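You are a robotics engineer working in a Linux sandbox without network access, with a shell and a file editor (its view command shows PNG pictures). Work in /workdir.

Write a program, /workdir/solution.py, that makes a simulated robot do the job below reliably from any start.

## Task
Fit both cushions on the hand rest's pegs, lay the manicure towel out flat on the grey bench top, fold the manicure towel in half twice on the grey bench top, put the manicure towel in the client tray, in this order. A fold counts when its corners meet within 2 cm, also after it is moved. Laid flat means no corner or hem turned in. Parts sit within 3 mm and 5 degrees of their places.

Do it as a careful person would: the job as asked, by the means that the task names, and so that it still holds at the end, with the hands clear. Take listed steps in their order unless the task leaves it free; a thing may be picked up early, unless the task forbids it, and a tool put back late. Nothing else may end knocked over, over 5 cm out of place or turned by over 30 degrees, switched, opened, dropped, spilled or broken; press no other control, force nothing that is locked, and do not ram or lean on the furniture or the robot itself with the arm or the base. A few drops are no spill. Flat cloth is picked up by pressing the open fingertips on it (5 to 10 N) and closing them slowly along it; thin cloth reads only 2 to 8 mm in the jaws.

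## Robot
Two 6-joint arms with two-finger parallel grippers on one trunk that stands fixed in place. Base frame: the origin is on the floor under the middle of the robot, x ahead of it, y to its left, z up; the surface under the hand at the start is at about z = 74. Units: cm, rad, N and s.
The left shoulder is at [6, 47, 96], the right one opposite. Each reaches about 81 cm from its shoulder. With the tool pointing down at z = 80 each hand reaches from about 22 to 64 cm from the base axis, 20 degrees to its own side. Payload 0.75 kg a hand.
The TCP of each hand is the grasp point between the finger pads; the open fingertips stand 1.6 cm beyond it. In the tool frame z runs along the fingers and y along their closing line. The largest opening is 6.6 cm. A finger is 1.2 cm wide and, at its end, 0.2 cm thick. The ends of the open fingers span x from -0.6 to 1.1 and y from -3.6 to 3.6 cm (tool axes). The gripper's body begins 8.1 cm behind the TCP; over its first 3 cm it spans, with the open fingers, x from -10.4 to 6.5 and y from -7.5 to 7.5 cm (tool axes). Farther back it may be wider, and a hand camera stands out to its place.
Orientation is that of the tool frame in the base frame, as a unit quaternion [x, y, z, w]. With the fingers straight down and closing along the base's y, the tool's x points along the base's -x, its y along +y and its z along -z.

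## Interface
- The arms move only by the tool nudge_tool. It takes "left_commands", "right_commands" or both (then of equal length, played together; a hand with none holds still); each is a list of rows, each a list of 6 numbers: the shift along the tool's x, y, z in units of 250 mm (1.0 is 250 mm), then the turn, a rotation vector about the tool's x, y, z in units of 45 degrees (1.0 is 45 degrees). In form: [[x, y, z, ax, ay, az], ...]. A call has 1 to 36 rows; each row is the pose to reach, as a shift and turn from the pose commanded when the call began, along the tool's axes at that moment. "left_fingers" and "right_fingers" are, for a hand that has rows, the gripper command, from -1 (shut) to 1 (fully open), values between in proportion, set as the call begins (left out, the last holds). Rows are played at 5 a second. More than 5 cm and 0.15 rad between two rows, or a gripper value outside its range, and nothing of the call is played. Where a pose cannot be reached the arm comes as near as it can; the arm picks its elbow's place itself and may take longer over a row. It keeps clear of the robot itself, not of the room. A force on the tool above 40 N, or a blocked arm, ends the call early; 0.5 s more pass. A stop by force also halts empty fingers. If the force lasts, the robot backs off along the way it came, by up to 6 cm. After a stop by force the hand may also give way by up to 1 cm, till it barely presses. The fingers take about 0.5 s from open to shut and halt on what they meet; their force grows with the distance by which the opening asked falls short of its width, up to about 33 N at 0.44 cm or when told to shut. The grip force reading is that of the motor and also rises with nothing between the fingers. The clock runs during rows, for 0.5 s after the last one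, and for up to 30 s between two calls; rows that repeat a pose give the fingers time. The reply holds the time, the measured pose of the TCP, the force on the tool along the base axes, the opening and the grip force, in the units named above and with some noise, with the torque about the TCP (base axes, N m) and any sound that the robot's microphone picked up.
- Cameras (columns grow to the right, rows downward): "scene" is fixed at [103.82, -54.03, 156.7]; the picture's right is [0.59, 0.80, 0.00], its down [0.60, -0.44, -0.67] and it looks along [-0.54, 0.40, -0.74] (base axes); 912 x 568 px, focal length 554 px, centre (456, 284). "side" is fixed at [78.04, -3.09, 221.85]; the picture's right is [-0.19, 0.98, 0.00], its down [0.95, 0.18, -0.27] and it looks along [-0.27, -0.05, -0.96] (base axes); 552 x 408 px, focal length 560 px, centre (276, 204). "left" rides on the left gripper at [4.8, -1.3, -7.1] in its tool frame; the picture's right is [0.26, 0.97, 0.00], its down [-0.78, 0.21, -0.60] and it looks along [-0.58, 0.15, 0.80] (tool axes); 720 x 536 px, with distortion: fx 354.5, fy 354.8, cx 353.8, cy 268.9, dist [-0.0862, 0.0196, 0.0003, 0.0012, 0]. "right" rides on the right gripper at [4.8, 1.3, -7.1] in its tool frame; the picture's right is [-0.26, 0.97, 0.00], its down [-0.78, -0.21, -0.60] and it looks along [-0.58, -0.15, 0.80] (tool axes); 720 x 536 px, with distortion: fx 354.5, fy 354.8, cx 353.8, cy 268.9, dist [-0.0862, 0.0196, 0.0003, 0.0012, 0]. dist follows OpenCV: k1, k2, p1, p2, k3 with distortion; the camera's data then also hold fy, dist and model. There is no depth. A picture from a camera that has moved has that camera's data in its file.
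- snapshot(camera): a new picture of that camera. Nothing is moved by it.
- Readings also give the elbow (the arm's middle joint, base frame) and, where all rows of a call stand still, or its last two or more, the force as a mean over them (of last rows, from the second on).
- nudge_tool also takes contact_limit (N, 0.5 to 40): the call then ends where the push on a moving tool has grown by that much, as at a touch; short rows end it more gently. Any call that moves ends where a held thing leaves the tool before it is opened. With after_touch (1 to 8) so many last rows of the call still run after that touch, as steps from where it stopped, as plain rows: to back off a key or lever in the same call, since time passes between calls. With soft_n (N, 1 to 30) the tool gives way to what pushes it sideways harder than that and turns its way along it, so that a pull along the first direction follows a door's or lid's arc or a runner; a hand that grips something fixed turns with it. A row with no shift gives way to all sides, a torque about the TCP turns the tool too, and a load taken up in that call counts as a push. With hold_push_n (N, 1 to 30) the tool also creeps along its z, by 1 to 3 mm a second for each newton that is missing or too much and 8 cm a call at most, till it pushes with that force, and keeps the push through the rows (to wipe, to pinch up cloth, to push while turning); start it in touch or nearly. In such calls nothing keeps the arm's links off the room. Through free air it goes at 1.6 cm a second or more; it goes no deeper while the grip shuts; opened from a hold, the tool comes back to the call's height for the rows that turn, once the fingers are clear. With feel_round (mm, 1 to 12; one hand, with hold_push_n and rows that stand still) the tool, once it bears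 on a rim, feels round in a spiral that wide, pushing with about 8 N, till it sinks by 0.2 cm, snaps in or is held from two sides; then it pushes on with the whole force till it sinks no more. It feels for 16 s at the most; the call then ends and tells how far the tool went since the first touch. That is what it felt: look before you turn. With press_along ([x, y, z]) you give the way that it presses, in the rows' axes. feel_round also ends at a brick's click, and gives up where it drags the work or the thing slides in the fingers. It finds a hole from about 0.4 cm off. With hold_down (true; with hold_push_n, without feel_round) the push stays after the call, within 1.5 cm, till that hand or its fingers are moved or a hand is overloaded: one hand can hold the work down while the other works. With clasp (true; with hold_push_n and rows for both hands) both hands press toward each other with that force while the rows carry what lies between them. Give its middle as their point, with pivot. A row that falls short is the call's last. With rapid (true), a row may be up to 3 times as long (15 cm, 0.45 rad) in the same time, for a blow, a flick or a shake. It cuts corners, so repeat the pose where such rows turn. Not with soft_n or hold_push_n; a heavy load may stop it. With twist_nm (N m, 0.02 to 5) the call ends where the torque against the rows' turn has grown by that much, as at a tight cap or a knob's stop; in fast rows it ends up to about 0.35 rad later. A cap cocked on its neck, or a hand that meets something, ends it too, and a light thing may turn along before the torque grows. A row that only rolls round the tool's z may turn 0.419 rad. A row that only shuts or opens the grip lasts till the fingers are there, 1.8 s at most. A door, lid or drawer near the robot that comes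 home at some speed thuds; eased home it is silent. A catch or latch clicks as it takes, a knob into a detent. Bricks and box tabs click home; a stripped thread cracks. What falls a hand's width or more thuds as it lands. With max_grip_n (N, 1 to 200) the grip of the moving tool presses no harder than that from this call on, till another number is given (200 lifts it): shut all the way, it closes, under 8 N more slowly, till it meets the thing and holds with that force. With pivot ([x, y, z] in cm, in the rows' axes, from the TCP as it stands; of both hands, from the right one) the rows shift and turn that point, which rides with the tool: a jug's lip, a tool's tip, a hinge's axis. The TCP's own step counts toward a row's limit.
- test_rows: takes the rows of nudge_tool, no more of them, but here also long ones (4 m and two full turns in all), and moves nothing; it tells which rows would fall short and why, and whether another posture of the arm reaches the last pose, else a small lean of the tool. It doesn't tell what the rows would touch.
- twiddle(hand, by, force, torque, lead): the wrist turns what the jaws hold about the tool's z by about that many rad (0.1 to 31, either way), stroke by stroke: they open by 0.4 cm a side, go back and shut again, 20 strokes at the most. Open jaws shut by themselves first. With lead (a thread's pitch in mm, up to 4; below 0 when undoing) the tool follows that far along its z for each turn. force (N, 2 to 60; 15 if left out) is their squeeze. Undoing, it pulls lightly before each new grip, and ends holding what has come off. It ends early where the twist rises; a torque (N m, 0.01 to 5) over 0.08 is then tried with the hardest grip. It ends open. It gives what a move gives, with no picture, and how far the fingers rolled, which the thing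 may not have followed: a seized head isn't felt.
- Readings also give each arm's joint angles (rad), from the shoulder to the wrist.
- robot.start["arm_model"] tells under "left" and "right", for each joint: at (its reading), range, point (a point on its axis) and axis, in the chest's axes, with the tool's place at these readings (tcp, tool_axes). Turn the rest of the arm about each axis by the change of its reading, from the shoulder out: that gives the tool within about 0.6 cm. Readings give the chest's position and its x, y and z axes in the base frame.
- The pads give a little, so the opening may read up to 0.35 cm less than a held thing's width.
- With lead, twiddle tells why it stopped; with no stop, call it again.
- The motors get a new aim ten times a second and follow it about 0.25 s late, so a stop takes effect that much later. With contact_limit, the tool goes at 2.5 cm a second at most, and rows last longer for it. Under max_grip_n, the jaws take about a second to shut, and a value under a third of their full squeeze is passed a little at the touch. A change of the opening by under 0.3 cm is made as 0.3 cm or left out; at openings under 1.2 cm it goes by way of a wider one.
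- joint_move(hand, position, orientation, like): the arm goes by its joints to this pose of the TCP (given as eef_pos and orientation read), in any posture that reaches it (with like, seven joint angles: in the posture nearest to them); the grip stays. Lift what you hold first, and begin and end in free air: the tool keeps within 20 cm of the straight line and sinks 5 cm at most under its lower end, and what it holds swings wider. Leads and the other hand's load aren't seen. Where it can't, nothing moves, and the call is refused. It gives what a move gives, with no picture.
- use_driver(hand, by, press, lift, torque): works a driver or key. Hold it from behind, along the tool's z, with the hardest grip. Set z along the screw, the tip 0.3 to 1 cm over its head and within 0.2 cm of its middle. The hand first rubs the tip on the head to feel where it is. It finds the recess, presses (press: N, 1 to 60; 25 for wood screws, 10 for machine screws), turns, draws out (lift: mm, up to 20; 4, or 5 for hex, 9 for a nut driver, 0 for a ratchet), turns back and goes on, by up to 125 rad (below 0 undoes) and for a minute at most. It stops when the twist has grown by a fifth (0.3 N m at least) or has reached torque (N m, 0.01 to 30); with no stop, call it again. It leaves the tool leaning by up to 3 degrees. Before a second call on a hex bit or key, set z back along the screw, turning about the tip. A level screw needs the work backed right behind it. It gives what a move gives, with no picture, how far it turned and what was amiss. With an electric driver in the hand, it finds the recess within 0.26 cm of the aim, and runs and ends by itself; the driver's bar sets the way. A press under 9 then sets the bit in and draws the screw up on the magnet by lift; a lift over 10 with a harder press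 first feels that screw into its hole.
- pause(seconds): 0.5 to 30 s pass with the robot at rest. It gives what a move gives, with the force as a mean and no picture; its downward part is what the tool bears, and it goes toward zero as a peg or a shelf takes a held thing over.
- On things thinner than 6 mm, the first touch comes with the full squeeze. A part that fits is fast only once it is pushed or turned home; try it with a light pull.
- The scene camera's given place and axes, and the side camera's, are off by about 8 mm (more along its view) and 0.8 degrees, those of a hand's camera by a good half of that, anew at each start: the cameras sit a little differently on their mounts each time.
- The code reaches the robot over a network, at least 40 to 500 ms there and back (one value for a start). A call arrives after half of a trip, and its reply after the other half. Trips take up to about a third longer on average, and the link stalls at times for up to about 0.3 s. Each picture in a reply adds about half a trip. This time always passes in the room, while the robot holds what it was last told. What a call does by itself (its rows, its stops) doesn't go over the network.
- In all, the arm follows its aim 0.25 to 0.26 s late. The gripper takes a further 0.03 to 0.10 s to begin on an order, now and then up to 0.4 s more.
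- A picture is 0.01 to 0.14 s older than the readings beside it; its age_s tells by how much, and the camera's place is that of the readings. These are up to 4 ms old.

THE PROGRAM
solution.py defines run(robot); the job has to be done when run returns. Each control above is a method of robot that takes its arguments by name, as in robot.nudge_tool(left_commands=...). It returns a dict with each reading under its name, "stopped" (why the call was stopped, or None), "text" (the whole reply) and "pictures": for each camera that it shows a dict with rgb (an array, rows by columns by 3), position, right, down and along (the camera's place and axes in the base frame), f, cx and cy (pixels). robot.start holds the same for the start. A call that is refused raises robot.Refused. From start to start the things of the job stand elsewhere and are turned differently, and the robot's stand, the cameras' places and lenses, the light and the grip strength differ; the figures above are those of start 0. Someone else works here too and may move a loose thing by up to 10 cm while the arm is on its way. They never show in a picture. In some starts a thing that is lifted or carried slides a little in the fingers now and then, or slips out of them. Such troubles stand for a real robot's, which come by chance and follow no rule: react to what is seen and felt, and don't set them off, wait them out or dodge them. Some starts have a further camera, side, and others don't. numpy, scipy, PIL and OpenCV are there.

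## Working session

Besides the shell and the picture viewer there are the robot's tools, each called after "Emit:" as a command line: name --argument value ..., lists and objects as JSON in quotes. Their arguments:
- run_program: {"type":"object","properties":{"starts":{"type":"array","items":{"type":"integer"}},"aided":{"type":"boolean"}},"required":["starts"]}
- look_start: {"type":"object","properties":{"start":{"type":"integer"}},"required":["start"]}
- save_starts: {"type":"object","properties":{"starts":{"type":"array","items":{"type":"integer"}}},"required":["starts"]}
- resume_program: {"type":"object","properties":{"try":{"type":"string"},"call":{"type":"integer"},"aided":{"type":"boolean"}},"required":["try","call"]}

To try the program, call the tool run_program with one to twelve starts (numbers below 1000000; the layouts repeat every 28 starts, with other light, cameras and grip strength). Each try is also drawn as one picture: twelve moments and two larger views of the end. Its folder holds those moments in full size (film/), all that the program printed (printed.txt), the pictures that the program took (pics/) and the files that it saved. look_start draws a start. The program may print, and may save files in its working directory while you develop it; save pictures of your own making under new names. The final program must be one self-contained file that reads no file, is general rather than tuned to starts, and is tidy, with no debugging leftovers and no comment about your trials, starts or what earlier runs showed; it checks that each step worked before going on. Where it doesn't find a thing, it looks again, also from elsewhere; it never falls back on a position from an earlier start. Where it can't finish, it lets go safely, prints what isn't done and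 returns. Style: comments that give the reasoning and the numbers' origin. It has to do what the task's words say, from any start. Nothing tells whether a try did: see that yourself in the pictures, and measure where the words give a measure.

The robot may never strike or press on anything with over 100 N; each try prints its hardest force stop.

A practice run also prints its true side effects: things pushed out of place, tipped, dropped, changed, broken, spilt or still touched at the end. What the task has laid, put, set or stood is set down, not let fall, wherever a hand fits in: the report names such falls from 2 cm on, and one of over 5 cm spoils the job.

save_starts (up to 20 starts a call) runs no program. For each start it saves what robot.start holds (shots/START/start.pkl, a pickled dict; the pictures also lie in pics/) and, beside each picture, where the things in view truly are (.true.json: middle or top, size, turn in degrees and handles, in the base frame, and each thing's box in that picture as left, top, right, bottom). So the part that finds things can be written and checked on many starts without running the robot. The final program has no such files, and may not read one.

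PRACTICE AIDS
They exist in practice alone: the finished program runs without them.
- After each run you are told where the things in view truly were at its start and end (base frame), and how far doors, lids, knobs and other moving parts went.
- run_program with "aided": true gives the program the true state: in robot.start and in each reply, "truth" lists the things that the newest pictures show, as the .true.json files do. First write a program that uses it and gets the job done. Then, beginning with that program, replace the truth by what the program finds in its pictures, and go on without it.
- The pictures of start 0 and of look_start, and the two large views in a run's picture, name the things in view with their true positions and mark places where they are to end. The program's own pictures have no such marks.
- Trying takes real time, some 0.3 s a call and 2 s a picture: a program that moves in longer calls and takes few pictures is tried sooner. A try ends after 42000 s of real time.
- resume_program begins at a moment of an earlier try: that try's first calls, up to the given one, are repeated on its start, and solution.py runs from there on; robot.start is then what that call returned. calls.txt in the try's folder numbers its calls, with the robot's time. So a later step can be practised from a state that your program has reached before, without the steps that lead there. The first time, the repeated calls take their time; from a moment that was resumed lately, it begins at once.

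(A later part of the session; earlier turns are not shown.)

```bash
cd /workdir; cat src/85_spread.py
```

```text
# ---------------------------------------------------------------- spreading the towel
#
# Hung from any point, the towel ends below in a corner; hung from that one, in the opposite
# corner.  Held by these two it hangs in two flaps, whose tips are the other corners.  One
# hand changes over to such a tip, and the towel hangs open from a long edge.

CORNER_PINCHES = ((3.5, 5.0), (3.0, 4.2), (4.0, 5.5))   # how far inside a tip, and the opening
# The hands' headings that leave the cloth between them untwisted.  It leaves a pinched corner
# at the back of the left hand and at the front of the right one.
BY_DIAGONAL = {"left": np.pi / 2, "right": np.pi / 2}
BY_LONG_EDGE = {"left": np.pi / 4, "right": 3 * np.pi / 4}
BY_HEM = {"left": -np.pi / 2, "right": np.pi / 2}


def pinch_heap(rig, hand):
    """Pinch the towel, however it lies, on the side that is nearest to a hand's shoulder."""
    def nearest(view):
        spots = towel_spots(view, 4.0)
        return min(spots, key=lambda spot: norm(spot - rig.arms[hand].shoulder[:2]), default=None)
    for _ in range(4):
        spot = next((s for s in map(nearest, views_from_anywhere(rig)) if s is not None), None)
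        if spot is None:
            raise Failed("the towel is not to be seen")
        # With the fingers leaning by 30 degrees an arm reaches 68 cm.
        if hand == "left" and norm(spot - rig.arms[hand].shoulder[:2]) > 66:
            return False
        heading = bearing(rig, hand, spot)
        rig.park([other(hand)])
        spot = nearest(look_down(rig, {hand: (spot + 2 * direction(heading), heading)}, 32)[hand])
        log("heap", hand, spot)  # DEBUG
        if spot is not None and pinch(rig, hand, spot, heading, 5.5, stiffness=0.3):
            return True
        rig.park([hand])
    raise Failed("the fingers do not get hold of the towel")


def take_heap(rig, room):
    """The towel in the left hand; if that cannot reach it, the right one draws it over first."""
    for _ in range(3):
        if pinch_heap(rig, "left"):
            return
        pinch_heap(rig, "right")
        rig.rise(["right"], 12, speed=1.5)
        rig.travel({"right": reach_pose(rig, "right", at_height((room.lane, 2), 12))}, speed=2.5)
        rig.move("right", reach_pose(rig, "right", at_height((room.lane, 4), 1.5)), speed=1.5)
        release(rig, ["right"])
        rig.park(["right"])
        tw(rig, "fetched")  # DEBUG
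    raise Failed("the towel stays out of the left hand's reach")


def pinch_tip(rig, hand, tip, within=9.0, lean=0.0):
    """Look closely at a tip that is known to within some cm, and pinch it."""
    for depth, opening in CORNER_PINCHES:
        spot = (tip.place - 4 * direction(tip.outward), bearing(rig, hand, tip.place))
        tip = find_tip(towel_edge(look_down(rig, {hand: spot}, 25, lean / 2)[hand]), tip, within)
        log(" tip", hand, tip.place, "%.0f" % np.degrees(tip.outward))  # DEBUG
        heading = tip.outward if hand == "left" else tip.outward + np.pi
        if pinch(rig, hand, tip.place - depth * direction(tip.outward), heading, opening, lean=lean):
            return
    raise Failed("the fingers do not get hold of the towel's tip")


def dip(rig, room, heading, height):
    """Hang the towel from the left hand and draw its lowest tip out along the lane.

    The tip touches on a shallow ramp, so that it trails flat and clear of the other cloth,
    which still hangs.  Returns the hanging length and that tip.
    """
    def hold_at(y, height):
        return reach_pose(rig, "left", at_height((room.lane, y), height), tool_axes(heading))
    rig.rise(HANDS, 14, speed=2)
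    level_views = (rig.gaze("right", at_height((room.lane, -6), 12), np.radians(angle), lean, 36)
                   for lean in (0.95, 0.8) for angle in (90, 105, 120))
    rig.travel({"left": hold_at(-6, height),
                "right": max(level_views, key=lambda pose: min(rig.arms["right"].ease(pose), 0.5))},
               grips={"right": MAX_OPENING})
    for _ in range(4):
        rig.hold(["left"], 4)
        check_hold(rig, ["left"])
        gap = gap_under(rig.look("right"), rig.tips("left")[:2])
        length = rig.tips("left")[2] - BENCH_Z - gap
        if 2.5 < gap < 18:  # clear of the bench, and near the camera's own height
            break
        rig.move("left", hold_at(-6, np.clip(length + 12, 18, 54)))
    tw(rig, "hang %.1f" % length)  # DEBUG
    ramp = ((-6, 1.5), (4, -3.2), (14, -8), (19, -8.5))
    rig.move("left", *[hold_at(y, max(length + over, 3)) for y, over in ramp], speed=2.5)
    check_hold(rig, ["left"])
    edge = towel_edge(rig.look("right"))
    tw(rig, "dipped")  # DEBUG
    if len(edge) < 20:
        raise Failed("the trailing towel is not to be seen")
    return length, Tip(edge[edge[:, 1].argmin()], -np.pi / 2)


def take_diagonal(rig, room, by_tip):
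    """From a hold in the left hand, on a tip or anywhere, to two opposite corners."""
    for count in range(7):
        heading = BY_DIAGONAL["left"] if by_tip else -np.pi / 2
        length, tip = dip(rig, room, heading, 50 if by_tip else 33)
        log("dip", count, tip.place, "%.1f" % length)  # DEBUG
        # Pinched at a corner the towel hangs by 36 to 42 cm, unless it is still caught in itself.
        if by_tip and length > 36.5 - 0.5 * count:
            pinch_tip(rig, "right", tip, lean=0.6)
            return
        end = (room.lane, np.clip(19 + 0.8 * (length - 8), 22, room.lane_end))
        rig.move("left", reach_pose(rig, "left", at_height(end, 1.2), tool_axes(heading)), speed=2.5)
        if not by_tip:
            move_tray(rig, room, lambda: room.tray_aside, 2.0)
            tw(rig, "tray aside")  # DEBUG
        release(rig, ["left"])
        pinch_tip(rig, "left", tip)
        by_tip = True
    raise Failed("the towel does not hang from a corner")


def corner_station(rig, middle, width, headings):
    """Both hands' poses for holding two corners on either side of a point."""
    return {hand: reach_pose(rig, hand, middle + [0, side(hand) * width / 2, 0], tool_axes(headings[hand]))
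            for hand in HANDS}


def hoist(rig, room, headings):
    """Lift the towel clear of the bench with both hands and pull it taut; their distance."""
    width = min(span(rig) - 0.5, 34)
    rig.rise(HANDS, 15, speed=2)
    rig.travel(corner_station(rig, at_height(room.sheet + [9, 0], 36), width, headings), speed=2)
    stretch(rig)
    tw(rig, "  up %.1f" % span(rig))  # DEBUG
    return span(rig)


def shake_out(rig, length, end, way, headings, slack, short=0.0):
    """Shake the hoisted towel, which hangs by `length`, and lay it down, going `way` along x.

    The hands stop `short` before and over their end.
    """
    def station(distance, height):
        middle = at_height(end - [way * max(distance, short), 0], max(height, short))
        return corner_station(rig, middle, width, headings)
    width = span(rig) - slack
    shake(rig)
    lay(rig, station, length, ramp=8 - 2 * min(way, 0), speed=3.2)


def change_over(rig, room):
    """Lay down the towel that hangs from its diagonal, and move one hand to the upper flap's tip.

    False if it shows no flaps.
    """
    end = np.array([max(room.edge + 4.5, 27.5), room.sheet[1]])
    shake_out(rig, 22, end, -1, BY_DIAGONAL, slack=1.5)
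    views = {camera: rig.look(camera) for camera in rig.fixed_cameras}
    found = max((find_flaps(rig, view) for view in views.values()), key=len)
    checkpoint(rig, "M", room=vars(room))  # DEBUG
    if not found:
        return False
    if len(found) == 1:
        hand, tip = "left" if found[0].place[1] > end[1] else "right", found[0]
    else:
        tips = {"right": found[0], "left": found[1]}
        hand = upper_flap(views["scene"], tips)
        tip = tips[hand]
    log("upper", hand)  # DEBUG
    if hand == "left":  # its flap is hard to reach: draw it up to 5 cm short of the rest
        closer = np.array([0, np.clip(end[1] + 16.5 - tip.place[1], 0, 8)])
        carry(rig, [{h: rig.pose(h).shifted(np.r_[closer, 0.3]) for h in HANDS}], 1.5)
        tip = Tip(tip.place + closer, tip.outward)
    release(rig, [hand])
    pinch_tip(rig, hand, tip, within=5)
    tw(rig, "adjacent")  # DEBUG
    return True


def take_long_edge(rig, room):
    """From a heap to the towel hoisted by the two ends of a long edge.

    Pinched 3.5 cm inside its corners, the diagonal spans 41.4 cm, a long edge 34.8 and a
    short one 22.6; along an edge the bends round the fingers take up to 5 cm of that.
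    """
    take_heap(rig, room)
    for count in range(5):
        take_diagonal(rig, room, by_tip=count > 0)
        checkpoint(rig, "diag", room=vars(room))  # DEBUG
        if hoist(rig, room, BY_DIAGONAL) > 39 and change_over(rig, room):
            if hoist(rig, room, BY_LONG_EDGE) > 26.5:
                return
        rig.hold(["right"], 3, {"right": MAX_OPENING})
        rig.move("right", rig.pose("right").shifted([0, -12, 6]))
    raise Failed("the hands do not get the ends of a long edge")


# ---------------------------------------------------------------- laying it flat
#
# Corners that hung free come down flat, those that were pinched anyhow do not.  So the towel
# is laid with its free hem near the robot, taken up neatly along that hem and laid once more.

SHEET_HALF = np.array([TOWEL_SHORT, TOWEL_LONG]) / 2
EDGE_OPENING = 5.2      # for a pinch at an edge of the spread towel
LIP = 1.4               # the cloth left outside a pinch along the hem, for a fingertip to stand on
HEM_HANG = 22.6         # from such a pinch to the far hem; part of the ridge hangs out of the jaws
Curl = namedtuple("Curl", "hand tip depth")     # a corner that is turned in by some depth


def survey_sheet(rig, place):
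    """The towel as it lies, each hand's part of its outline, and its curled corners.

    It is flat if there are none; where more than its corners is amiss, they are None.
    """
    sheet, edges = survey_patch(rig, place, SHEET_HALF, 30, 0.2)
    # A hem that is turned in by 1 cm takes that much from the outline.
    if sheet.flaw > 3.5 or np.abs(sheet.half - SHEET_HALF).max() > 0.45:
        return sheet, edges, None
    curls = []
    for hand, edge in edges.items():
        own = refit_patch(sheet, edge)
        inside = -box_distance(unplaced(own.place, edge), own.half)
        for x in (-1, 1):
            tip = Tip(corner_of(own, x, side(hand)), own.place[2] + np.arctan2(side(hand), x))
            gaps = norm(edge - tip.place)
            log("  corner", hand, x, "%.2f %.2f" % (gaps.min(), inside[gaps < gaps.min() + 1].max()))  # DEBUG
            # A flat tip shows to within 0.3 cm.  One that is only hidden leaves no cut across it.
            if gaps.min() > 0.75 and inside[gaps < gaps.min() + 1].max() > 0.4:
                curls.append(Curl(hand, tip, gaps.min()))
    explained = 0.7 * max((curl.depth for curl in curls), default=0)
    return sheet, edges, curls if sheet.flaw < 0.85 + explained else None


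def uncurl(rig, curl):
    """Turn a corner out and press it flat; False if the hand cannot get at it.

    The shut fingers hover inside the curl and open along the corner's diagonal, which moves
    one of them outward at an even height.
    """
    hand, outward = curl.hand, direction(curl.tip.outward)
    last = 0.7 + MAX_OPENING / 2    # from here the outer finger stands 0.7 cm inside the tip
    first = max(last, 2 * curl.depth + 1.2)
    try:
        pose = level_pose(rig, hand, curl.tip.place - last * outward, curl.tip.outward + np.pi / 2,
                          MAX_OPENING, period=np.pi, stiffness=5)
    except Failed:
        return False
    along = pose.R[:2, 1] @ outward
    if abs(along) < 0.97 or clearance(pose, MAX_OPENING, [rest_obstacle(rig)]) < 0.7:
        return False
    start = pose.shifted(np.r_[(last - first) * outward, 0])
    rig.rise([hand], 10)
    rig.travel({hand: start.shifted(10 * UP)}, grips={hand: 0.3})
    rig.settle(hand, start.shifted(1.6 * UP), 0.2)
    rig.move(hand, start.shifted(0.4 * UP), speed=0.4)
    bear(rig, hand, start.apply(TIP), rows=6)
    hover(rig, hand, 0.5)
    rig.hold([hand], 4, {hand: MAX_OPENING})
    rig.move(hand, Pose(np.r_[pose.p[:2], rig.pose(hand).p[2]], pose.R), speed=0.5)
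    tw(rig, "  skimmed")  # DEBUG
    bear(rig, hand, pose.apply(TIP), roll=-0.03 * along, rows=10)
    tw(rig, "  pressed")  # DEBUG
    rig.move(hand, rig.pose(hand).shifted(5 * UP), speed=1.0)
    return True


def pinch_sheet(rig, patches, line):
    """Pinch both short edges `line` cm beyond their middles, each as its own hand has seen it."""
    pinches = {}
    for hand, own in patches.items():
        xy = placed(own.place, np.array([line, side(hand) * (own.half[1] - 2)]))
        pinches[hand] = level_pose(rig, hand, xy, own.place[2] - side(hand) * np.pi / 2, EDGE_OPENING,
                                   stiffness=5)
    rig.travel({hand: pose.shifted(6 * UP) for hand, pose in pinches.items()},
               grips={hand: EDGE_OPENING for hand in HANDS}, max_grip_n=33)
    for hand in HANDS:
        press(rig, hand, pinches[hand])
    shut(rig, HANDS)
    tw(rig, "  pinched")  # DEBUG
    return pinches


def near_corners(edges):
    """For each hand the whole towel as its near corner suggests, and whether that hem is flat."""
    patches, flat = {}, True
    for hand, edge in edges.items():
        signs = np.array([-1, side(hand)])
        tip = edge[np.argmax(edge @ signs)]
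        guess = Patch(np.r_[tip - signs * SHEET_HALF, 0], SHEET_HALF, np.inf)
        own = refit_patch(guess, edge[norm(edge - tip) < 11], scales=(2, 0.7, 0.25))
        square = own.flaw < 1.4 and abs(own.place[2]) < 0.5    # a small curl leaves room to pinch
        patches[hand], flat = own if square else guess, flat and square
    hem = norm(corner_of(patches["left"], -1, 1) - corner_of(patches["right"], -1, -1))
    log("  hem %.1f" % hem, flat)  # DEBUG
    if hem < 24:
        raise Failed("the towel has not opened out")
    return patches, flat and abs(hem - TOWEL_LONG) < 2


def lay_away(rig, room, headings):
    """Lay the hoisted towel down with its free hem near the robot; its place."""
    hem = np.array([max(room.edge + 6, 29.5), room.sheet[1] - 1.5])
    # Stopping short keeps the left gripper's body over the cushions.
    shake_out(rig, HEM_HANG + 1, hem + [22, 0], 1, headings, slack=0.5, short=4)
    release(rig, HANDS)
    return np.r_[hem + [SHEET_HALF[0], 0], 0]


def lay_sheet(rig, room, pinches):
    """Lift the towel by the ridge along its near hem and lay it out flat; its place."""
    def station(xy, height, width, tilt=0.0):
        return {hand: reach_pose(rig, hand, at_height(xy + [0, side(hand) * width / 2], height),
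                                 about_y(tilt) @ square[hand]) for hand in HANDS}
    square = {hand: about_z(-wrap(angle_of(pose.R[:, 1]), np.pi)) @ pose.R for hand, pose in pinches.items()}
    end = room.sheet + [LIP + 8, 0]
    rig.rise(HANDS, 4, speed=1.5)
    carry(rig, [station(end + [3, 0], 28, span(rig) - 0.8)], 2)
    stretch(rig)
    width = span(rig)
    tw(rig, "  up")  # DEBUG
    shake(rig)
    # The fingers land backing off by 1 cm and pointing toward the robot, so that the lip of
    # cloth under them lands that way too.  Then they tip over onto it and stroke the ridge out.
    lay(rig, lambda distance, height: station(end + [distance - 1, 0], max(height, 2), width, 0.2 * (height < 9)),
        HEM_HANG, ramp=7, speed=3.2)
    carry(rig, [station(end - [0.3, 0], 0.9, width, 0.2), station(end, 0.5, width, -0.08)], 0.7)
    tw(rig, "  down")  # DEBUG
    unpinch(rig, HANDS, 4.0, stroke=6.5)
    return np.r_[room.sheet + [SHEET_HALF[0], 0], 0]


def flatten(rig, room):
    """From the towel hoisted by a long edge to the flat one's patch and outlines.

    A corner or hem that lies under the towel can stay so however often it is laid.  Then the
    towel is turned round, which also turns it over and brings that part on top.
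    """
    place, neat_lays = lay_away(rig, room, BY_LONG_EDGE), 0
    for _ in range(8):
        sheet, edges, curls = survey_sheet(rig, place)
        tw(rig, "sheet %s" % (curls and [(c.hand, round(c.depth, 2)) for c in curls]))  # DEBUG
        checkpoint(rig, "rough%d" % _, room=vars(room), sheet=tuple(sheet), edges=edges, place=place)  # DEBUG
        if curls and sum(uncurl(rig, curl) for curl in curls):
            sheet, edges, curls = survey_sheet(rig, place)
            tw(rig, "sheet %s" % (curls and [(c.hand, round(c.depth, 2)) for c in curls]))  # DEBUG
        if curls == []:
            return sheet, edges
        patches, flat_hem = near_corners(edges)
        pinches = pinch_sheet(rig, patches, LIP + EDGE_OPENING / 2 - SHEET_HALF[0])
        if not holds(rig, HANDS):
            unpinch(rig, HANDS, EDGE_OPENING)
        elif flat_hem and neat_lays < (1 if curls else 2):
            place, neat_lays = lay_sheet(rig, room, pinches), neat_lays + 1
        else:
            hoist(rig, room, BY_HEM)
            place, neat_lays = lay_away(rig, room, BY_HEM), 0
    raise Failed("a corner or hem stays turned in")
```

```bash
cd /workdir; cat src/88_tray.py src/90_run.py src/82_sight.py; cat dev/f.py dev/rest.py; cat r.sh b.sh
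```

```text
# ---------------------------------------------------------------- into the tray

APEX_DEPTH = 2.4    # the pinch lies this far inside the corner where both folds meet


def pinch_apex(rig, packet):
    """Pinch the one corner that holds all four layers together; the packet as last seen."""
    for opening in (6.4, 5.8, 6.6):
        yaw = packet.place[2] + np.pi / 4
        view = look_down(rig, {"right": (corner_of(packet, -1, -1, 5), yaw)}, 24)["right"]
        packet = refit_patch(packet, towel_edge(view, 0.5), scales=(4, 2, 0.7, 0.25))
        if pinch(rig, "right", corner_of(packet, -1, -1, APEX_DEPTH), packet.place[2] + np.pi / 4,
                 opening, stiffness=5):
            return packet
        unpinch(rig, ["right"], opening)
    raise Failed("the fingers do not get hold of the folded towel")


def draw_in(rig, packet, tray):
    """Draw the packet over the rim by its apex, low, so that its layers never hang apart.

    It swings in behind the hand like a trailer, about a point 15 cm back on its diagonal,
    and the hand turns along with it.  Returns where it should then lie.
    """
    start, axes = rig.tips("right")[:2], rig.pose("right").R
    diagonal = packet.place[2] + angle_of(packet.half)
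    to_middle = norm(packet.half) - APEX_DEPTH
    trailing = angle_of(start - tray[:2])
    for _ in range(4):  # the end depends on how the packet arrives, and that on the end
        end = tray[:2] - to_middle * direction(trailing)
        length, axle, poses = norm(end - start), start + 15 * direction(diagonal), []
        for gone in np.linspace(0, length, int(length / 2)):
            xy = start + gone * unit(end - start)
            trailing = angle_of(axle - xy)
            axle = xy + 15 * direction(trailing)
            height = min(1.5 + 0.35 * gone, 5, 1.2 + 0.75 * (length - gone))
            poses.append(tip_pose(at_height(xy, height), about_z(trailing - diagonal) @ axes))
    log("  draw", end, "yaw", np.degrees(wrap(trailing - angle_of(packet.half) + np.pi / 2 - tray[2], np.pi)), min(rig.arms["right"].ease(p) for p in poses))  # DEBUG
    rig.move("right", *poses, speed=2)
    check_hold(rig, ["right"])
    return np.r_[tray[:2], trailing - angle_of(packet.half)]


def put_in_tray(rig, room, packet):
    """Bring the packet into the tray and see that it lies inside, still folded."""
    move_tray(rig, room, lambda: room.tray_aside, 3.0)
    packet = pinch_apex(rig, packet)
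    tw(rig, "apex")  # DEBUG
    place = draw_in(rig, packet, room.tray)
    release(rig, ["right"])
    tw(rig, "drawn")  # DEBUG
    packet = survey_packet(rig, place, TRAY_FLOOR + 0.5)
    room.tray, expected = None, room.tray   # the towel may have drawn it along
    locate_tray(rig, room, expected)
    corners = np.array([corner_of(packet, x, y) for x, y in grid([-1, 1], [-1, 1])])
    log("  inside", box_distance(unplaced(room.tray, corners), TRAY_HALF))  # DEBUG
    if box_distance(unplaced(room.tray, corners), TRAY_HALF).max() > 0.3:
        raise Failed("the towel lies on the tray's rim")
    return packet


# ---------------------------------------------------------------- the job

def do_towel(rig, room):
    """Spread, fold and stow the towel; after any mishap it is taken up anew as a heap."""
    for _ in range(6):
        try:
            take_long_edge(rig, room)
            sheet, edges = flatten(rig, room)
            checkpoint(rig, "flat", room=vars(room), sheet=tuple(sheet), edges=edges)  # DEBUG
            strip = first_fold(rig, room, sheet, edges)
            checkpoint(rig, "strip", room=vars(room), strip=tuple(strip))  # DEBUG
            packet = second_fold(rig, strip)
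            checkpoint(rig, "packet", room=vars(room), packet=tuple(packet))  # DEBUG
            return put_in_tray(rig, room, packet)
        except Failed as trouble:
            print("Starting over with the towel:", trouble)
            start_over(rig, room, trouble)  # DEBUG
            let_go(rig, room)
    raise Failed("the towel is not folded and in the tray")


def put_tray_back(rig, room, packet):
    """Slide the tray to where it stood, gripping it clear of the towel in it."""
    if room.tray_home is None:
        return
    cloth = np.zeros((0, 2))
    if packet is not None:
        outline = placed(packet.place, rectangle(packet.half, 12)[0].reshape(-1, 2))
        corners = [corner_of(packet, x, y) for x, y in grid([-1, 1], [-1, 1])]
        cloth = unplaced(room.tray, np.r_[outline, corners])
    move_tray(rig, room, lambda: room.tray_home, 1.5, cloth)


def run(robot):
    rig, room, packet = Rig(robot), None, None
    step = "the cushions are not fitted and the towel is not folded"
    try:
        calibrate(rig)
        fit_cushions(rig)
        rig.park()
        step = "the towel is not folded and in the tray"
        room = Room(rig)
        checkpoint(rig, "cush", room=vars(room))  # DEBUG
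        packet = do_towel(rig, room)
    except Failed as trouble:
        print(f"Not done: {step} ({trouble}).")
    try:
        if room is not None:
            put_tray_back(rig, room, packet)
        rig.park()
        tw(rig, "end")  # DEBUG
    except Failed as trouble:
        print(f"Not done: the tray is not back in its place ({trouble}).")
# ---------------------------------------------------------------- seeing the towel

Patch = namedtuple("Patch", "place half flaw")  # a rectangle of cloth and how far its edge strays
Tip = namedtuple("Tip", "place outward")        # a corner of the cloth and the way that it points
FREE_RAY = unit(np.array([0, -0.42, 1]))    # the middle of the band that the fingers leave free


def view_pose(rig, hand, xy, heading, distance, lean=0.0):
    """The tool pose that shows a place on the bench clear of the fingers."""
    at = rig.arms[hand].mount.apply(distance * FREE_RAY)
    return reach_pose(rig, hand, at_height(xy, 0), tool_axes(heading, lean), at)


def look_down(rig, spots, distance, lean=0.0):
    """Each hand's view of its spot, given as place and heading."""
    rig.rise(list(spots), 11)
    rig.travel({hand: view_pose(rig, hand, *spot, distance, lean) for hand, spot in spots.items()},
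               grips={hand: MAX_OPENING for hand in spots})
    return {hand: rig.look(hand) for hand in spots}


def towel_edge(view, height=0.2):
    """The towel's outline in a view as places on the bench, but for where something hides it."""
    tint = cv2.GaussianBlur(view.rgb @ np.float32(TINTS["towel"]), (0, 0), 0.7)
    rest = cv2.dilate(view.mask("brass") * (view.blue < -0.45) | view.mask("cushion"), np.ones((9, 9)))
    edge = [np.zeros((0, 2))]
    for contour in view.contours("towel"):
        points, outward = snap_to_edge(contour, tint)
        # A contact shadow is dark only for some pixels, a finger for many.
        true = np.max([sample(view.brightness, points + k * outward) for k in (5, 12)], 0) > DARK
        true &= sample(view.fingers | rest, points + 3 * outward) == 0
        true &= ((contour > 4) & (contour < view.size - 5)).all(1)
        if true.sum() > 20:
            edge.append(view.on_plane(points[true], height))
    edge = np.concatenate(edge)
    return edge[((edge > SEARCH_AREA[0] - 5) & (edge < SEARCH_AREA[1] + 5)).all(1)]


def towel_spots(view, margin):
    """Places on a 1 cm grid that are covered by the towel, up to `margin` inside its outline."""
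    xs, ys = (np.arange(low, high) for low, high in zip(*SEARCH_AREA))
    pixels, seen = view.pixels(grid(xs, ys, [BENCH_Z + 1]))
    covered = seen & (sample(view.mask("towel"), pixels) > 0)
    depth = distance_transform_edt(covered.reshape(len(xs), len(ys))).ravel()
    return grid(xs, ys)[depth >= np.clip(depth.max(), 2, margin)]


def gap_under(view, xy):
    """The height of the lowest point of a towel that hangs over a place, seen from the side.

    Each ray counts where it passes the plumb line.  The picture ends 26 cm over the bench.
    """
    rays = view.rays(max(view.contours("towel"), key=len, default=np.zeros((0, 2))))
    reach = rays[:, :2] @ (xy - view.pose.p[:2]) / norm(rays[:, :2]) ** 2
    points = view.pose.p + reach[:, None] * rays
    return np.min(points[norm(points[:, :2] - xy) < 15, 2] - BENCH_Z, initial=26)


def find_tip(points, near, within):
    """The tip of an outline near a roughly known one; it points along the middle of its flanks."""
    points = points[norm(points - near.place) < within + 4.5]
    close = points[norm(points - near.place) < within]
    if len(close) < 20:
        raise Failed("the towel's tip is not where it should be")
    place = close[np.argmax(close @ direction(near.outward))]
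    flanks = points[np.abs(norm(points - place) - 3.5) < 1.0] - place
    if len(flanks) < 2:
        return Tip(place, near.outward)
    turns = wrap(np.arctan2(-flanks[:, 1], -flanks[:, 0]) - near.outward)
    return Tip(place, near.outward + (turns.min() + turns.max()) / 2)


def fit_patch(points, place, half, spread=1.0, scales=(4, 2, 0.7, 0.25)):
    """The rectangle that an outline follows, from a guess of its place and half sizes."""
    points = points[box_distance(unplaced(place, points), half) < 10]
    if len(points) < 100:
        raise Failed("the towel is not where it was laid")
    values = {"place": np.array(place, float), "half": np.array(half, float)}

    def misfit(values, scale):
        return box_distance(unplaced(values["place"], points), values["half"])
    robust_fit([(["place", "half"], misfit)], values,
               {"place": (values["place"], PLACE_PRIOR), "half": (values["half"], spread)}, scales)
    # Ten edge points are under 1 cm of outline; fewer may be specks.
    flaw = np.sort(np.abs(misfit(values, 1)))[-10]
    log("  patch", values["place"][:2], "%.1f" % np.degrees(values["place"][2]), 2 * values["half"], len(points), np.percentile(misfit(values, 1), [0.5, 5, 50, 95, 99.5]), "flaw %.2f" % flaw)  # DEBUG
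    return Patch(values["place"], values["half"], flaw)


def survey_patch(rig, place, half, distance, height):
    """A rectangle of cloth seen from over both of its ends, and each hand's part of its outline.

    The cameras sit 15 degrees round on the hands; the lean puts them right over the edges.
    """
    spots = {hand: (placed(place, np.array([0, side(hand) * (half[1] - 2)])),
                    place[2] - side(hand) * np.radians(105)) for hand in HANDS}
    views = look_down(rig, spots, distance, lean=-0.12)
    edges = {hand: towel_edge(view, height) for hand, view in views.items()}
    # Seen at a slant from the other end, raised edges would be misplaced.
    edges = {hand: edge[side(hand) * unplaced(place, edge)[:, 1] > -4] for hand, edge in edges.items()}
    return fit_patch(np.concatenate(list(edges.values())), place, half), edges


def refit_patch(patch, points, scales=(0.7, 0.25)):
    """A patch moved onto a part of its outline, as one hand has seen it."""
    return fit_patch(points, patch.place, patch.half, spread=0.03, scales=scales)


def corner_of(patch, x, y, inset=0.0):
    """A patch's corner by the signs of its x and y, or a point that far inside it."""
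    return placed(patch.place, (patch.half - inset / np.sqrt(2)) * [x, y])


def find_flaps(rig, view):
    """Up to two tips of the cloth that lies beyond the hands, the right one first.

    A tip is the outermost point for a wide fan of directions; each comes with their middle.
    """
    middle = (rig.tips("left") + rig.tips("right"))[:2] / 2
    points = np.r_[towel_edge(view) - middle, [[0, 0]]]
    points = points[norm(points) < 36]
    angles = np.radians(np.arange(-75, 76, 3))
    outermost = points[np.argmax(points @ direction(angles), 0)]
    tips = []
    for fan in sorted(norm(outermost[:, None] - outermost) < 1.2, key=sum, reverse=True):
        tip = outermost[fan].mean(0)
        if fan.sum() >= 4 and tip[0] > 9 and all(norm(middle + tip - t.place) > 6 for t in tips):
            tips.append(Tip(middle + tip, angles[fan].mean()))
    log("  flaps", view.camera, [(t.place - middle, int(np.degrees(t.outward))) for t in tips])  # DEBUG
    return sorted(tips[:2], key=lambda tip: tip.place[1])


def hem_contrast(view, start, way):
    """How clearly a thin line shows on the towel for 10 cm from a place on, about along a way.

    The line is the side of a hem that lies on other cloth.
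    """
    light = np.log(view.rgb.mean(-1) + 6)
    cloth = cv2.morphologyEx(view.mask("towel"), cv2.MORPH_CLOSE, np.ones((5, 5), np.uint8))
    along, across = np.linspace(1, 11, 72)[:, None], np.arange(-2, 2, 0.06)
    best = 0.0
    for skew in np.arange(-0.25, 0.26, 0.02):
        offsets = (across + skew * along)[..., None]
        points = start + along[..., None] * way + offsets * way[::-1] * [1, -1]
        pixels = view.pixels(np.dstack([points, np.full(offsets.shape, BENCH_Z + 0.3)]))[0]
        strips = sample(light, pixels).reshape(6, -1, len(across)).mean(1)
        lines = gaussian_filter1d(strips, 7, axis=1) - gaussian_filter1d(strips, 1, axis=1)
        on_cloth = sample(cloth, pixels).reshape(6, -1, len(across)).all(1)
        lines *= gaussian_filter1d(on_cloth * 1.0, 7, axis=1) > 0.98
        best = max(best, np.abs(np.median(lines, 0))[18:-18].max())
    return best


def upper_flap(view, tips):
    """The side of the flap that lies on top: from the notch between the tips its hem runs on."""
    right, left = tips["right"].place, tips["left"].place
    middle, to_left, gap = (left + right) / 2, unit(left - right), norm(left - right)
    edge = np.r_[towel_edge(view), [middle]]
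    between = edge[(norm(edge - middle) < 0.6 * gap) & (np.abs((edge - middle) @ to_left) < 0.4 * gap)]
    notch = between[np.argmin(between @ (to_left[::-1] * [1, -1]))]
    ring = edge[np.abs(norm(edge - notch) - 3) < 1] - notch
    scores = {}
    for hand, tip in tips.items():
        flank = ring[side(hand) * ring @ to_left > 0]
        way = -unit(flank.mean(0) if len(flank) else tip.place - notch)
        # A hem that faces away from the camera hardly shows even if it is on top.
        facing = side(hand) * way[::-1] * [-1, 1] @ unit(view.pose.p[:2] - notch)
        scores[hand] = hem_contrast(view, notch, way) - 0.012 * np.clip(3 * facing, 0, 1)
        log("  hem", hand, notch - middle, "%.0f %.3f %.2f" % (np.degrees(angle_of(way)), hem_contrast(view, notch, way), facing))  # DEBUG
    return max(scores, key=scores.get)


# dev wrapper for the whole job
def dist(c): return np.array([norm(c[i]-c[j]) for i,j in ((0,3),(1,2),(0,1),(3,2),(0,2),(1,3))])
def tw(rig,tag='',cam='scene'):
    rig.look(cam); t=things(rig,'manicure towel'); y=things(rig,'client tray')
    head='%s n%d t%.0f w%.0f jaws %.2f %.2f'%(tag,rig.robot.n,rig.robot.__dict__.get('t',0),time.time()-_T0,*[rig.arms[h].opening for h in HANDS])
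    if t and 'own_corners' in t[0]:
        c=np.array(t[0]['own_corners']); c2=c-[0,0,74]
        head+=' | '+' '.join('(%.1f %.1f %.1f)'%tuple(p) for p in c2)+' open %s top %.1f'%(t[0]['lies_open'],t[0]['top_z']-74)
        if dist(c).min()<6: head+=' D '+' '.join('%.2f'%d for d in dist(c))
    if y and tag in('tray aside','end'): head+=' tray '+str({k:v for k,v in y[0].items() if k in('centre','middle','turn','yaw','yaw_deg','turn_deg')})
    log(head)
OVER=[0,0]
class Abort(Exception): pass
def start_over(rig,room,trouble):
    log('OVER',trouble); tw(rig,'over'); OVER[0]+=1
    if OVER[0]>OVER[1]: raise Abort()
def reroom(d):
    r=Room.__new__(Room); r.__dict__.update(d); return r
_run=run
@guarded
def run(robot): _run(Counter(robot))
_ss=survey_sheet; _NS=[0]; LIMIT=[1000]
def survey_sheet(rig,place):
    r=_ss(rig,place); _NS[0]+=1
    if rig.robot.__dict__.get('t',0)>LIMIT[0]-200 and r[2]!=[]: raise Abort()
    return r
_fp=fit_patch; _LAST=[0]
def fit_patch(*a,**k): _LAST[0]=_fp(*a,**k); return _LAST[0]
def lenient(f):
    def g(*a):
        try: return f(*a)
        except Failed as e:
            log('IGNORED',e)
            if _LAST[0].flaw>4: raise
            return _LAST[0]
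    return g
survey_strip=lenient(survey_strip); survey_packet=lenient(survey_packet)
def start_over(rig,room,trouble):
    log('OVER',trouble); tw(rig,'over')
    if rig.robot.__dict__.get('t',0)>LIMIT[0]-520: raise Abort()
def rest_of(rig,room,stage=0,x=None):
    if stage<1: x=flatten(rig,room); checkpoint(rig,"flat",room=vars(room),sheet=tuple(x[0]),edges=x[1])
    if stage<2: x=first_fold(rig,room,*x); checkpoint(rig,"strip",room=vars(room),strip=tuple(x))
    if stage<3: x=second_fold(rig,x); checkpoint(rig,"packet",room=vars(room),packet=tuple(x))
    x=put_in_tray(rig,room,x); checkpoint(rig,"intray",room=vars(room),packet=tuple(x))
    put_tray_back(rig,room,x); rig.park(); tw(rig,'end')
#!/bin/bash
# r.sh RUN CHECKPOINT devfile : build a resume program
cd /workdir; echo "BLOB='$(base64 -w0 runs/$1/cp_$2.pkl)'" > dev/_blob.py; ./b.sh dev/h.py dev/_blob.py "${@:3}"
python3 -c "
import pickle; print('call',pickle.load(open('runs/$1/cp_$2.pkl','rb'))['n'])"
#!/bin/bash
cd /workdir; cat src/[1-9]*.py "$@" > solution.py; python3 -m py_compile solution.py
```

```bash
cd /workdir; cat dev/h.py; cat src/30_arm.py src/50_rig.py | head -360; ls runs | tail -30; ls -t dev/*.py | head -8
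```

```text
# dev harness
import pickle,time,base64,traceback
np.set_printoptions(precision=2,suppress=True,linewidth=200)
_TIMES=open('times.txt','w')
class Counter:
    def __init__(s,robot,n=0,start=None):
        s.r=robot; s.n=n; s.start=start or robot.start; s.Refused=robot.Refused; s.last=robot.start; s.truth={}; s.log=[]
    def __getattr__(s,k):
        f=getattr(s.r,k)
        def g(**a):
            s.n+=1; w=time.time(); r=f(**a); s.last=r; s.t=r.get('time',s.__dict__.get('t',0)); print(s.n,k,'%.1f %.1f'%(s.t,time.time()-w),file=_TIMES,flush=True)
            if r.get('stopped') and not a.get('feel_round'): print(f'   [{s.n}] STOP',r['stopped'])
            for key in r:
                if 'out of reach' in key: print(f'   [{s.n}]',key)
            for l in r['text'].splitlines():
                if 'sound' in l or 'heard' in l: print(f'   [{s.n}]',l)
            for t in r.get('truth',[]) or []: s.truth[t['name'] if 'name' in t else str(t)[:20]]=t
            return r
        return g
_look=Rig.look
LOOKS=[]
def _look2(self,camera):
    v=_look(self,camera)
    LOOKS.append(dict(n=self.robot.n,camera=camera,pose=tuple(v.pose),given=tuple(v.given),grey=v.grey,truth=self.robot.last.get('truth'),hands={h:tuple(self.pose(h)) for h in HANDS},opening={h:self.arms[h].opening for h in HANDS}))
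    pickle.dump(LOOKS,open('looks.pkl','wb'))
    return v
Rig.look=_look2
def checkpoint(rig,name,**extra):
    n=rig.robot.n
    st=dict(n=n,values=rig.values,greys=rig.greys,fixed=rig.fixed_cameras,extra=extra,
      more={k:v for k,v in rig.__dict__.items() if k not in ('robot','arms','fixed_cameras','priors','sightings','greys','values','first_views')},
      arms={h:{k:(('P',)+tuple(v) if isinstance(v,Pose) else v) for k,v in a.__dict__.items()} for h,a in rig.arms.items()})
    pickle.dump(st,open(f'cp_{name}.pkl','wb')); name.isdigit() or log(f'== checkpoint {name} call {n}')
def restore(robot,blob):
    st=pickle.loads(base64.b64decode(blob)); rig=Rig.__new__(Rig)
    rig.robot=Counter(robot,st['n']); rig.values=st['values']; rig.greys=st['greys']; rig.fixed_cameras=st['fixed']; rig.priors={}; rig.sightings=[]; rig.arms={}
    rig.__dict__.update(st['more'])
    for h,d in st['arms'].items():
        a=Arm.__new__(Arm); a.__dict__.update({k:(Pose(*v[1:]) if isinstance(v,tuple) and len(v) and isinstance(v[0],str) else v) for k,v in d.items()}); rig.arms[h]=a
    for h,a in rig.arms.items(): a.errors=rig.values[h+' joints']
    return rig,st['extra']
def show_cal(rig):
    for k,v in rig.values.items(): log(k,np.degrees(v) if 'joints' in k else (np.r_[v[:3],np.degrees(v[3:])] if len(v)==6 else np.r_[v[:2],np.degrees(v[2])]))
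    log('res',np.array([np.median(abs(f(rig.values,1))) for _,f in rig.sightings]))
_LOG=open('log.txt','w')
def log(*a): print(*a,file=_LOG,flush=True)
def things(rig,name): return [t for t in (rig.robot.last.get('truth') or []) if t['name']==name]

def guarded(f):
    def g(robot):
        try: f(robot)
        except Exception as e: log(traceback.format_exc()); print('EXC',repr(e))
    return g
def tw(rig,tag='',cam='scene'):
    v=rig.look(cam); t=things(rig,'manicure towel')
    if t: log(tag,'n',rig.robot.n,'corners',t[0]['own_corners'],'open',t[0]['lies_open'],'top',t[0]['top_z'],'jaws',[rig.arms[h].opening for h in HANDS],'tips',rig.tips('left'),rig.tips('right'))
    checkpoint(rig,str(rig.robot.n))
    return np.array(t[0]['own_corners']) if t else None
import copy
def probe(rig,paths):
    arms=copy.deepcopy(rig.arms)
    call={h+'_commands':rig.rows(h,p) for h,p in paths.items()}
    rig.arms=arms
    r=rig.robot.r.test_rows(**call); return r['text'] if isinstance(r,dict) else r
_T0=time.time()
def clock(rig,tag=''): log('clock',tag,'wall %.0f sim %.0f n %d'%(time.time()-_T0,getattr(rig.robot,'__dict__').get('t',0),rig.robot.n))
# ---------------------------------------------------------------- the arms

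# How far each joint (waist to wrist roll) stays behind its command, a little under the dead
# band that the joint readings show, so that making up for it does not overshoot.
FRICTION = np.array([0.0025, 0.016, 0.004, 0.002, 0.003, 0.002])
ROW_SHIFT, ROW_TURN = 3.2, 0.10     # the limits of 5 cm and 0.15 rad, less room for FRICTION
MAX_ROWS = 36
# The robot keeps these outermost points of a gripper's body in front of its own stand, whose
# face is at x = 18.3 up to z = 86 (found with test_rows).
BODY = np.array([[-11.9, 0, -8.1], [6.5, 0, -8.1], [0, 7.5, -8.1], [0, -7.5, -8.1]])
STAND_X, STAND_Z = 18.3, 86.0


class Arm:
    """Closed-form kinematics of one arm, and the state of its command."""

    def __init__(self, name, start):
        self.name = name
        model = start["arm_model"][name]
        points = np.array(model["point"])
        self.shoulder = points[1] + start["chest position"]
        upper = points[3] - points[1]
        self.upper, self.fore = norm(upper), norm(points[5] - points[3])
        self.hand = norm(model["tcp"] - points[5])
        self.bend = np.arctan2(norm(upper[:2]), upper[2]) - model["at"][1]
        self.limits = np.delete(np.array(model["range"]), 2, axis=0)
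        self.update(start)
        self.mount = self.read.inverse() @ camera_pose(start["pictures"][name])
        self.aim = self.joints(self.read)   # the joint readings last asked for
        self.lag = np.zeros(6)              # what the command adds to them against friction
        self.errors = np.zeros(8)           # of its readings, as last fitted (see joint_errors)
        self.pressing = False               # True while something keeps the tool from its aim

    def update(self, reply):
        self.read = Pose(np.array(reply[self.name + "_eef_pos"]),
                         Rotation.from_quat(reply[self.name + "_orientation"]).as_matrix())
        self.opening = reply[self.name + "_opening"]
        self.force = np.array(reply[self.name + "_wrist_force"])

    def links(self, q):
        """Elbow, wrist and tool pose at joint angles q."""
        plane = about_z(q[0])
        elbow = self.shoulder + self.upper * plane @ about_y(q[1] + self.bend)[:, 2]
        forearm = plane @ about_y(q[1] + q[2])
        wrist = elbow + self.fore * forearm[:, 2]
        axes = forearm @ about_z(q[3]) @ about_y(q[4]) @ about_z(q[5])
        return elbow, wrist, Pose(wrist + self.hand * axes[:, 2], axes)

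    def pose_at(self, q):
        return self.links(q)[2]

    def joints(self, pose):
        """Joint angles for a pose, elbow up; the arm is stretched toward one out of reach."""
        to_wrist = pose.p - self.hand * pose.R[:, 2] - self.shoulder
        span = min(norm(to_wrist), self.upper + self.fore - 1e-6)
        slope = np.arctan2(norm(to_wrist[:2]), to_wrist[2])
        spread = (self.upper ** 2 - self.fore ** 2) / span
        upper = slope - np.arccos(np.clip((span + spread) / (2 * self.upper), -1, 1))
        fore = slope + np.arccos(np.clip((span - spread) / (2 * self.fore), -1, 1))
        waist, shoulder = angle_of(to_wrist), upper - self.bend
        wrist = (about_z(waist) @ about_y(fore)).T @ pose.R
        return np.array([waist, shoulder, fore - shoulder, angle_of(wrist[:2, 2]),
                         np.arccos(np.clip(wrist[2, 2], -1, 1)),
                         np.arctan2(wrist[2, 1], -wrist[2, 0])])

    def joint_errors(self, q, errors):
        """True minus read joint angles: six offsets, and sag of shoulder and elbow."""
        reach = np.sin(q[1] + self.bend) * self.upper + np.sin(q[1] + q[2]) * self.fore
        return errors[:6] + np.array([0, errors[6], errors[7], 0, 0, 0]) * (reach - 50) / 50

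    def true_pose(self, read, errors):
        q = self.joints(read)
        return self.pose_at(q + self.joint_errors(q, errors))

    def ease(self, pose):
        """How comfortably the arm holds a pose: below 0 it cannot, from 1 on with room to spare."""
        q = self.joints(pose)
        stretch = self.upper + self.fore - norm(pose.p - self.hand * pose.R[:, 2] - self.shoulder)
        room = np.minimum(q - self.limits[:, 0], self.limits[:, 1] - q).min()
        body = self.pose_at(q - self.joint_errors(q, self.errors)).apply(BODY)
        in_front = (body[:, 0] - STAND_X + np.maximum(body[:, 2] - STAND_Z, 0)).min()
        # Near a straight wrist (q[4] = 0) the forearm would have to spin, so that is kept off.
        return min((stretch - 1.0) / 3.0, (room - 0.15) / 0.2, (q[4] - 0.2) / 0.3,
                   (1.9 - abs(q[3])) / 0.6, in_front / 1.5)


# ---------------------------------------------------------------- moving and looking

# Spreads of what the readings get wrong.  The tool lies 2 to 6 degrees off, mostly through
# the wrist's joints; the cameras' figures are the given ones.
JOINT_PRIOR = (np.radians([0, 0, 0, 0, 0, 0, 0.7, 0]),
               np.radians([1.2, 0.8, 1.0, 2.5, 2.0, 1.7, 0.6, 0.6]))
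HAND_CAMERA_PRIOR = (0, np.array([0.25, 0.25, 0.45, 0.005, 0.005, 0.005]))
FIXED_CAMERA_PRIOR = (0, np.array([0.5, 0.5, 0.9, 0.009, 0.009, 0.009]))
PLACE_PRIOR = np.array([5.0, 5.0, 0.5])
SCALES = (25, 9, 4, 2, 1)   # pixels of misfit still trusted, from coarse to fine


class Rig:
    """The robot in true poses: readings and cameras corrected by what the pictures show."""

    def __init__(self, robot):
        self.robot = robot
        self.arms = {hand: Arm(hand, robot.start) for hand in HANDS}
        self.fixed_cameras = [c for c in robot.start["pictures"] if c not in HANDS]
        self.priors, self.sightings, self.greys = {}, [], {}
        for hand in HANDS:
            self.priors[hand + " joints"] = JOINT_PRIOR
            self.priors[hand] = HAND_CAMERA_PRIOR
        self.priors.update({camera: FIXED_CAMERA_PRIOR for camera in self.fixed_cameras})
        self.values = {name: mean + 0 * spread for name, (mean, spread) in self.priors.items()}
        self.first_views = [self.view(*item) for item in robot.start["pictures"].items()]

    # -- cameras

    def camera_at(self, view):
        """The names of the values that a view's true pose depends on, and that function."""
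        name, given = view.camera, view.given
        if name not in HANDS:
            return [name], lambda values: given @ small_pose(values[name])
        arm = self.arms[name]
        q = arm.joints(given @ arm.mount.inverse())

        def pose(values):
            tool = arm.pose_at(q + arm.joint_errors(q, values[name + " joints"]))
            return tool @ arm.mount @ small_pose(values[name])
        return [name, name + " joints"], pose

    def place_view(self, view):
        view.pose = self.camera_at(view)[1](self.values)
        return view

    def view(self, camera, picture):
        view = View(camera, picture, self.greys.get(camera))
        self.greys[camera] = view.grey
        self.place_view(view)
        if camera in HANDS:
            view.mark_fingers(self.pose(camera), self.arms[camera].opening)
        return view

    def look(self, camera):
        return self.view(camera, self.robot.snapshot(camera=camera)["pictures"][camera])

    def add_thing(self, name, place):
        self.values[name] = np.array(place, float)
        self.priors[name] = (self.values[name].copy(), PLACE_PRIOR)

    def sighting(self, view, name, shape, points):
        """The fit's term for edge points of a thing that stands on the bench."""
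        names, camera = self.camera_at(view)
        whole, outermost = [np.concatenate(shape)], points[hull_distance(points, points) > -0.005]

        def misfit(values, scale):
            in_camera = camera(values).inverse() @ flat_pose(values[name])
            if scale > 8:   # far from the fit, a part's inner edge would mislead it
                return outline_misfit(whole, in_camera, outermost, scale)
            return outline_misfit(shape, in_camera, points, scale)
        return names + [name], misfit

    def refit(self, scales=SCALES):
        robust_fit(self.sightings, self.values, self.priors, scales)
        for hand, arm in self.arms.items():
            arm.errors = self.values[hand + " joints"]

    # -- poses

    def pose(self, hand):
        arm = self.arms[hand]
        return arm.true_pose(arm.read, self.values[hand + " joints"])

    def tips(self, hand):
        return self.pose(hand).apply(TIP)

    def aim(self, hand):
        """Where a hand's next move begins: where it is, or where it presses toward."""
        arm = self.arms[hand]
        read = arm.pose_at(arm.aim) if arm.pressing else arm.read
        return arm.true_pose(read, self.values[hand + " joints"])

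    def gaze(self, hand, target, heading, lean, distance):
        """The tool pose whose camera sees a point in the gap between the open fingers."""
        axes, mount = tool_axes(heading, lean), self.arms[hand].mount
        return Pose(target - axes @ (mount.p + distance * mount.R[:, 2]), axes)

    # -- moves

    def play(self, paths, grips=None, pressing=False, **options):
        """Follow equally long lists of true poses; why it was stopped, if it was."""
        length = len(next(iter(paths.values())))
        for first in range(0, length, MAX_ROWS):
            call = {hand + "_commands": self.rows(hand, path[first:first + MAX_ROWS])
                    for hand, path in paths.items()}
            reply = self.send(call, grips if first == 0 else None, options)
            if reply["stopped"]:
                return reply["stopped"]
            for hand in paths:
                self.arms[hand].pressing = pressing
        return None

    def rows(self, hand, path):
        """Rows for true poses, each joint led by its friction in the way that it turns."""
        arm, errors = self.arms[hand], self.values[hand + " joints"]
        if not arm.pressing:
            arm.aim = arm.joints(arm.read)
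        to_rows = arm.pose_at(arm.aim + arm.lag).inverse()
        rows = []
        for pose in path:
            q = arm.joints(pose)
            q = q - arm.joint_errors(q, errors)
            arm.lag = np.clip(arm.lag + 8 * (q - arm.aim), -FRICTION, FRICTION)
            arm.aim = q
            step = to_rows @ arm.pose_at(q + arm.lag)
            rows.append(np.r_[step.p / 25, rotvec(step.R) / (np.pi / 4)].tolist())
        return rows

    def send(self, call, grips, options):
        for hand, opening in (grips or {}).items():
            call[hand + "_fingers"] = float(np.clip(2 * opening / MAX_OPENING - 1, -1, 1))
        try:
            reply = self.robot.nudge_tool(**call, **options)
        except self.robot.Refused as refusal:
            raise Failed(f"a move was refused: {refusal}") from refusal
        for arm in self.arms.values():
            arm.update(reply)
            if reply["stopped"] and arm.name + "_commands" in call:
                # A stop sets the command to where the tool is.
                arm.pressing, arm.lag = False, np.zeros(6)
        return reply

    def hold(self, hands, rows, grips=None, **options):
        """Keep the command as it is for some rows, to let fingers or cloth come to rest."""
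        return self.send({hand + "_commands": [[0.0] * 6] * rows for hand in hands}, grips, options)

    def grip(self, hand, opening, **options):
        self.hold([hand], 2, {hand: opening}, **options)

    def paths(self, routes, speed):
        """Rows along each hand's list of poses, in step, starting and ending gently."""
        routes = {hand: [self.aim(hand)] + list(route) for hand, route in routes.items()}
        legs = np.max([[max(norm(b.p - a.p) / min(speed, ROW_SHIFT),
                            norm(rotvec(a.R.T @ b.R)) / ROW_TURN, 1e-3)
                        for a, b in zip(route, route[1:])] for route in routes.values()], axis=0)
        ends = np.r_[0, np.cumsum(legs)]
        count = int(np.ceil(ends[-1])) + 2 * (ends[-1] > 2)
        pace = np.minimum(np.minimum(np.arange(1, count + 1), np.arange(count, 0, -1)) / 3, 1)
        marks = np.interp(ends[-1] * np.cumsum(pace) / pace.sum(), ends, np.arange(len(ends)))
        index = np.minimum(marks.astype(int), len(legs) - 1)
        return {hand: [route[i].towards(route[i + 1], mark - i) for i, mark in zip(index, marks)]
                for hand, route in routes.items()}

    def follow(self, routes, speed=ROW_SHIFT, **options):
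        """Straight lines through lists of poses, at `speed` cm a row.

        A call also stops where cloth leaves the fingers.  The move then goes on from there;
        whether something is still held is for the caller to read off the jaws.
        """
        for _ in range(4):
            paths = self.paths(routes, speed)
            stopped = self.play(paths, **options)
            if not stopped:
                return
            if "left the tool" not in stopped:
                break
            done = np.argmin(sum(norm([pose.p for pose in path] - self.pose(hand).p)
                                 for hand, path in paths.items()))
            routes = {hand: path[done + 1:] or path[-1:] for hand, path in paths.items()}
        raise Failed(f"a move was stopped: {stopped}")

    def move(self, hand, *poses, **options):
        self.follow({hand: poses}, **options)

    def travel(self, goals, **options):
        """Through free air, turning the way that the joints' ranges allow."""
        routes = {}
        for hand, goal in goals.items():
            arm, start = self.arms[hand], self.aim(hand)
            q0, q1 = arm.joints(start), arm.joints(goal)
            routes[hand] = []
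            for share in np.linspace(0, 1, 7)[1:]:
                by_joints = arm.pose_at(q0 + share * (q1 - q0))
                straight = Pose(start.p + share * (goal.p - start.p), by_joints.R)
                routes[hand].append(straight if arm.ease(straight) > 0 else by_joints)
        self.follow(routes, **options)

    def settle(self, hand, pose, within=0.1):
        """Go to a pose in free air and take out what friction leaves of the way.

        The height may be three times as far off: the shoulder has the most friction.
        """
        for _ in range(6):
            if norm((self.pose(hand).p - pose.p) / [1, 1, 3]) < within:
                return
            self.move(hand, pose, speed=1.5)

    def rise(self, hands, height, **options):
        """Straight up until the fingertips are at least this high over the bench."""
        lifts = {hand: BENCH_Z + height - self.aim(hand).apply(TIP)[2] for hand in hands}
        routes = {hand: [self.aim(hand).shifted(lift * UP)]
                  for hand, lift in lifts.items() if lift > 0.3}
        if routes:
            self.follow(routes, **options)

    def park(self, hands=HANDS):
        """Out of the way on the hand's own side, open, above everything on the bench."""
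        self.rise(hands, 14)
        self.travel({hand: tip_pose([30, 36 * side(hand), BENCH_Z + 24], tool_axes(0))
                     for hand in hands}, grips={hand: MAX_OPENING for hand in hands})


def side(hand):
    return 1 if hand == "left" else -1


def other(hand):
    return "right" if hand == "left" else "left"


def bearing(rig, hand, point):
    """The heading from a hand's shoulder to a point."""
    return angle_of(np.asarray(point)[:2] - rig.arms[hand].shoulder[:2])


def hand_points(opening):
    """Points on the fingers and on the underside of the gripper's body (given), tool frame."""
    points = [grid(np.linspace(-10.4, 6.5, 8), np.linspace(-7.5, 7.5, 7), [-8.1])]
    for z in np.linspace(1.6, -6.5, 7):
        back = 1.6 - z      # the taper of the fingertips, carried on
        outer = opening / 2 + 0.18 + 0.43 * back
        points.append(grid([-0.14 - 0.34 * back, 0.86 + 0.2 * back], [-outer, outer], [z]))
    return np.concatenate(points)


def clearance(pose, opening, obstacles):
    """The least distance from a hand to boxes, each given by its place, half sizes and height."""
    points = pose.apply(hand_points(opening))
    return min([10.0] + [box_distance(flat_pose(place).inverse().apply(points), [*half, height]).min()
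                         for place, half, height in obstacles])


069_start5
070_start5
071_start0
071_start10
071_start4
072_start0
072_start4
072_start7
073_start7
074_start7
075_start7
076_start7
077_start1
077_start26
077_start5
078_start0
078_start26
078_start5
079_start1
079_start10
079_start14
079_start28
079_start4
079_start7
080_start1
080_start14
080_start31
080_start43
080_start47
080_start7
dev/cr.py
dev/dd.py
dev/pk.py
dev/f.py
dev/mock2.py
dev/o5.py
dev/top.py
dev/o4.py
```

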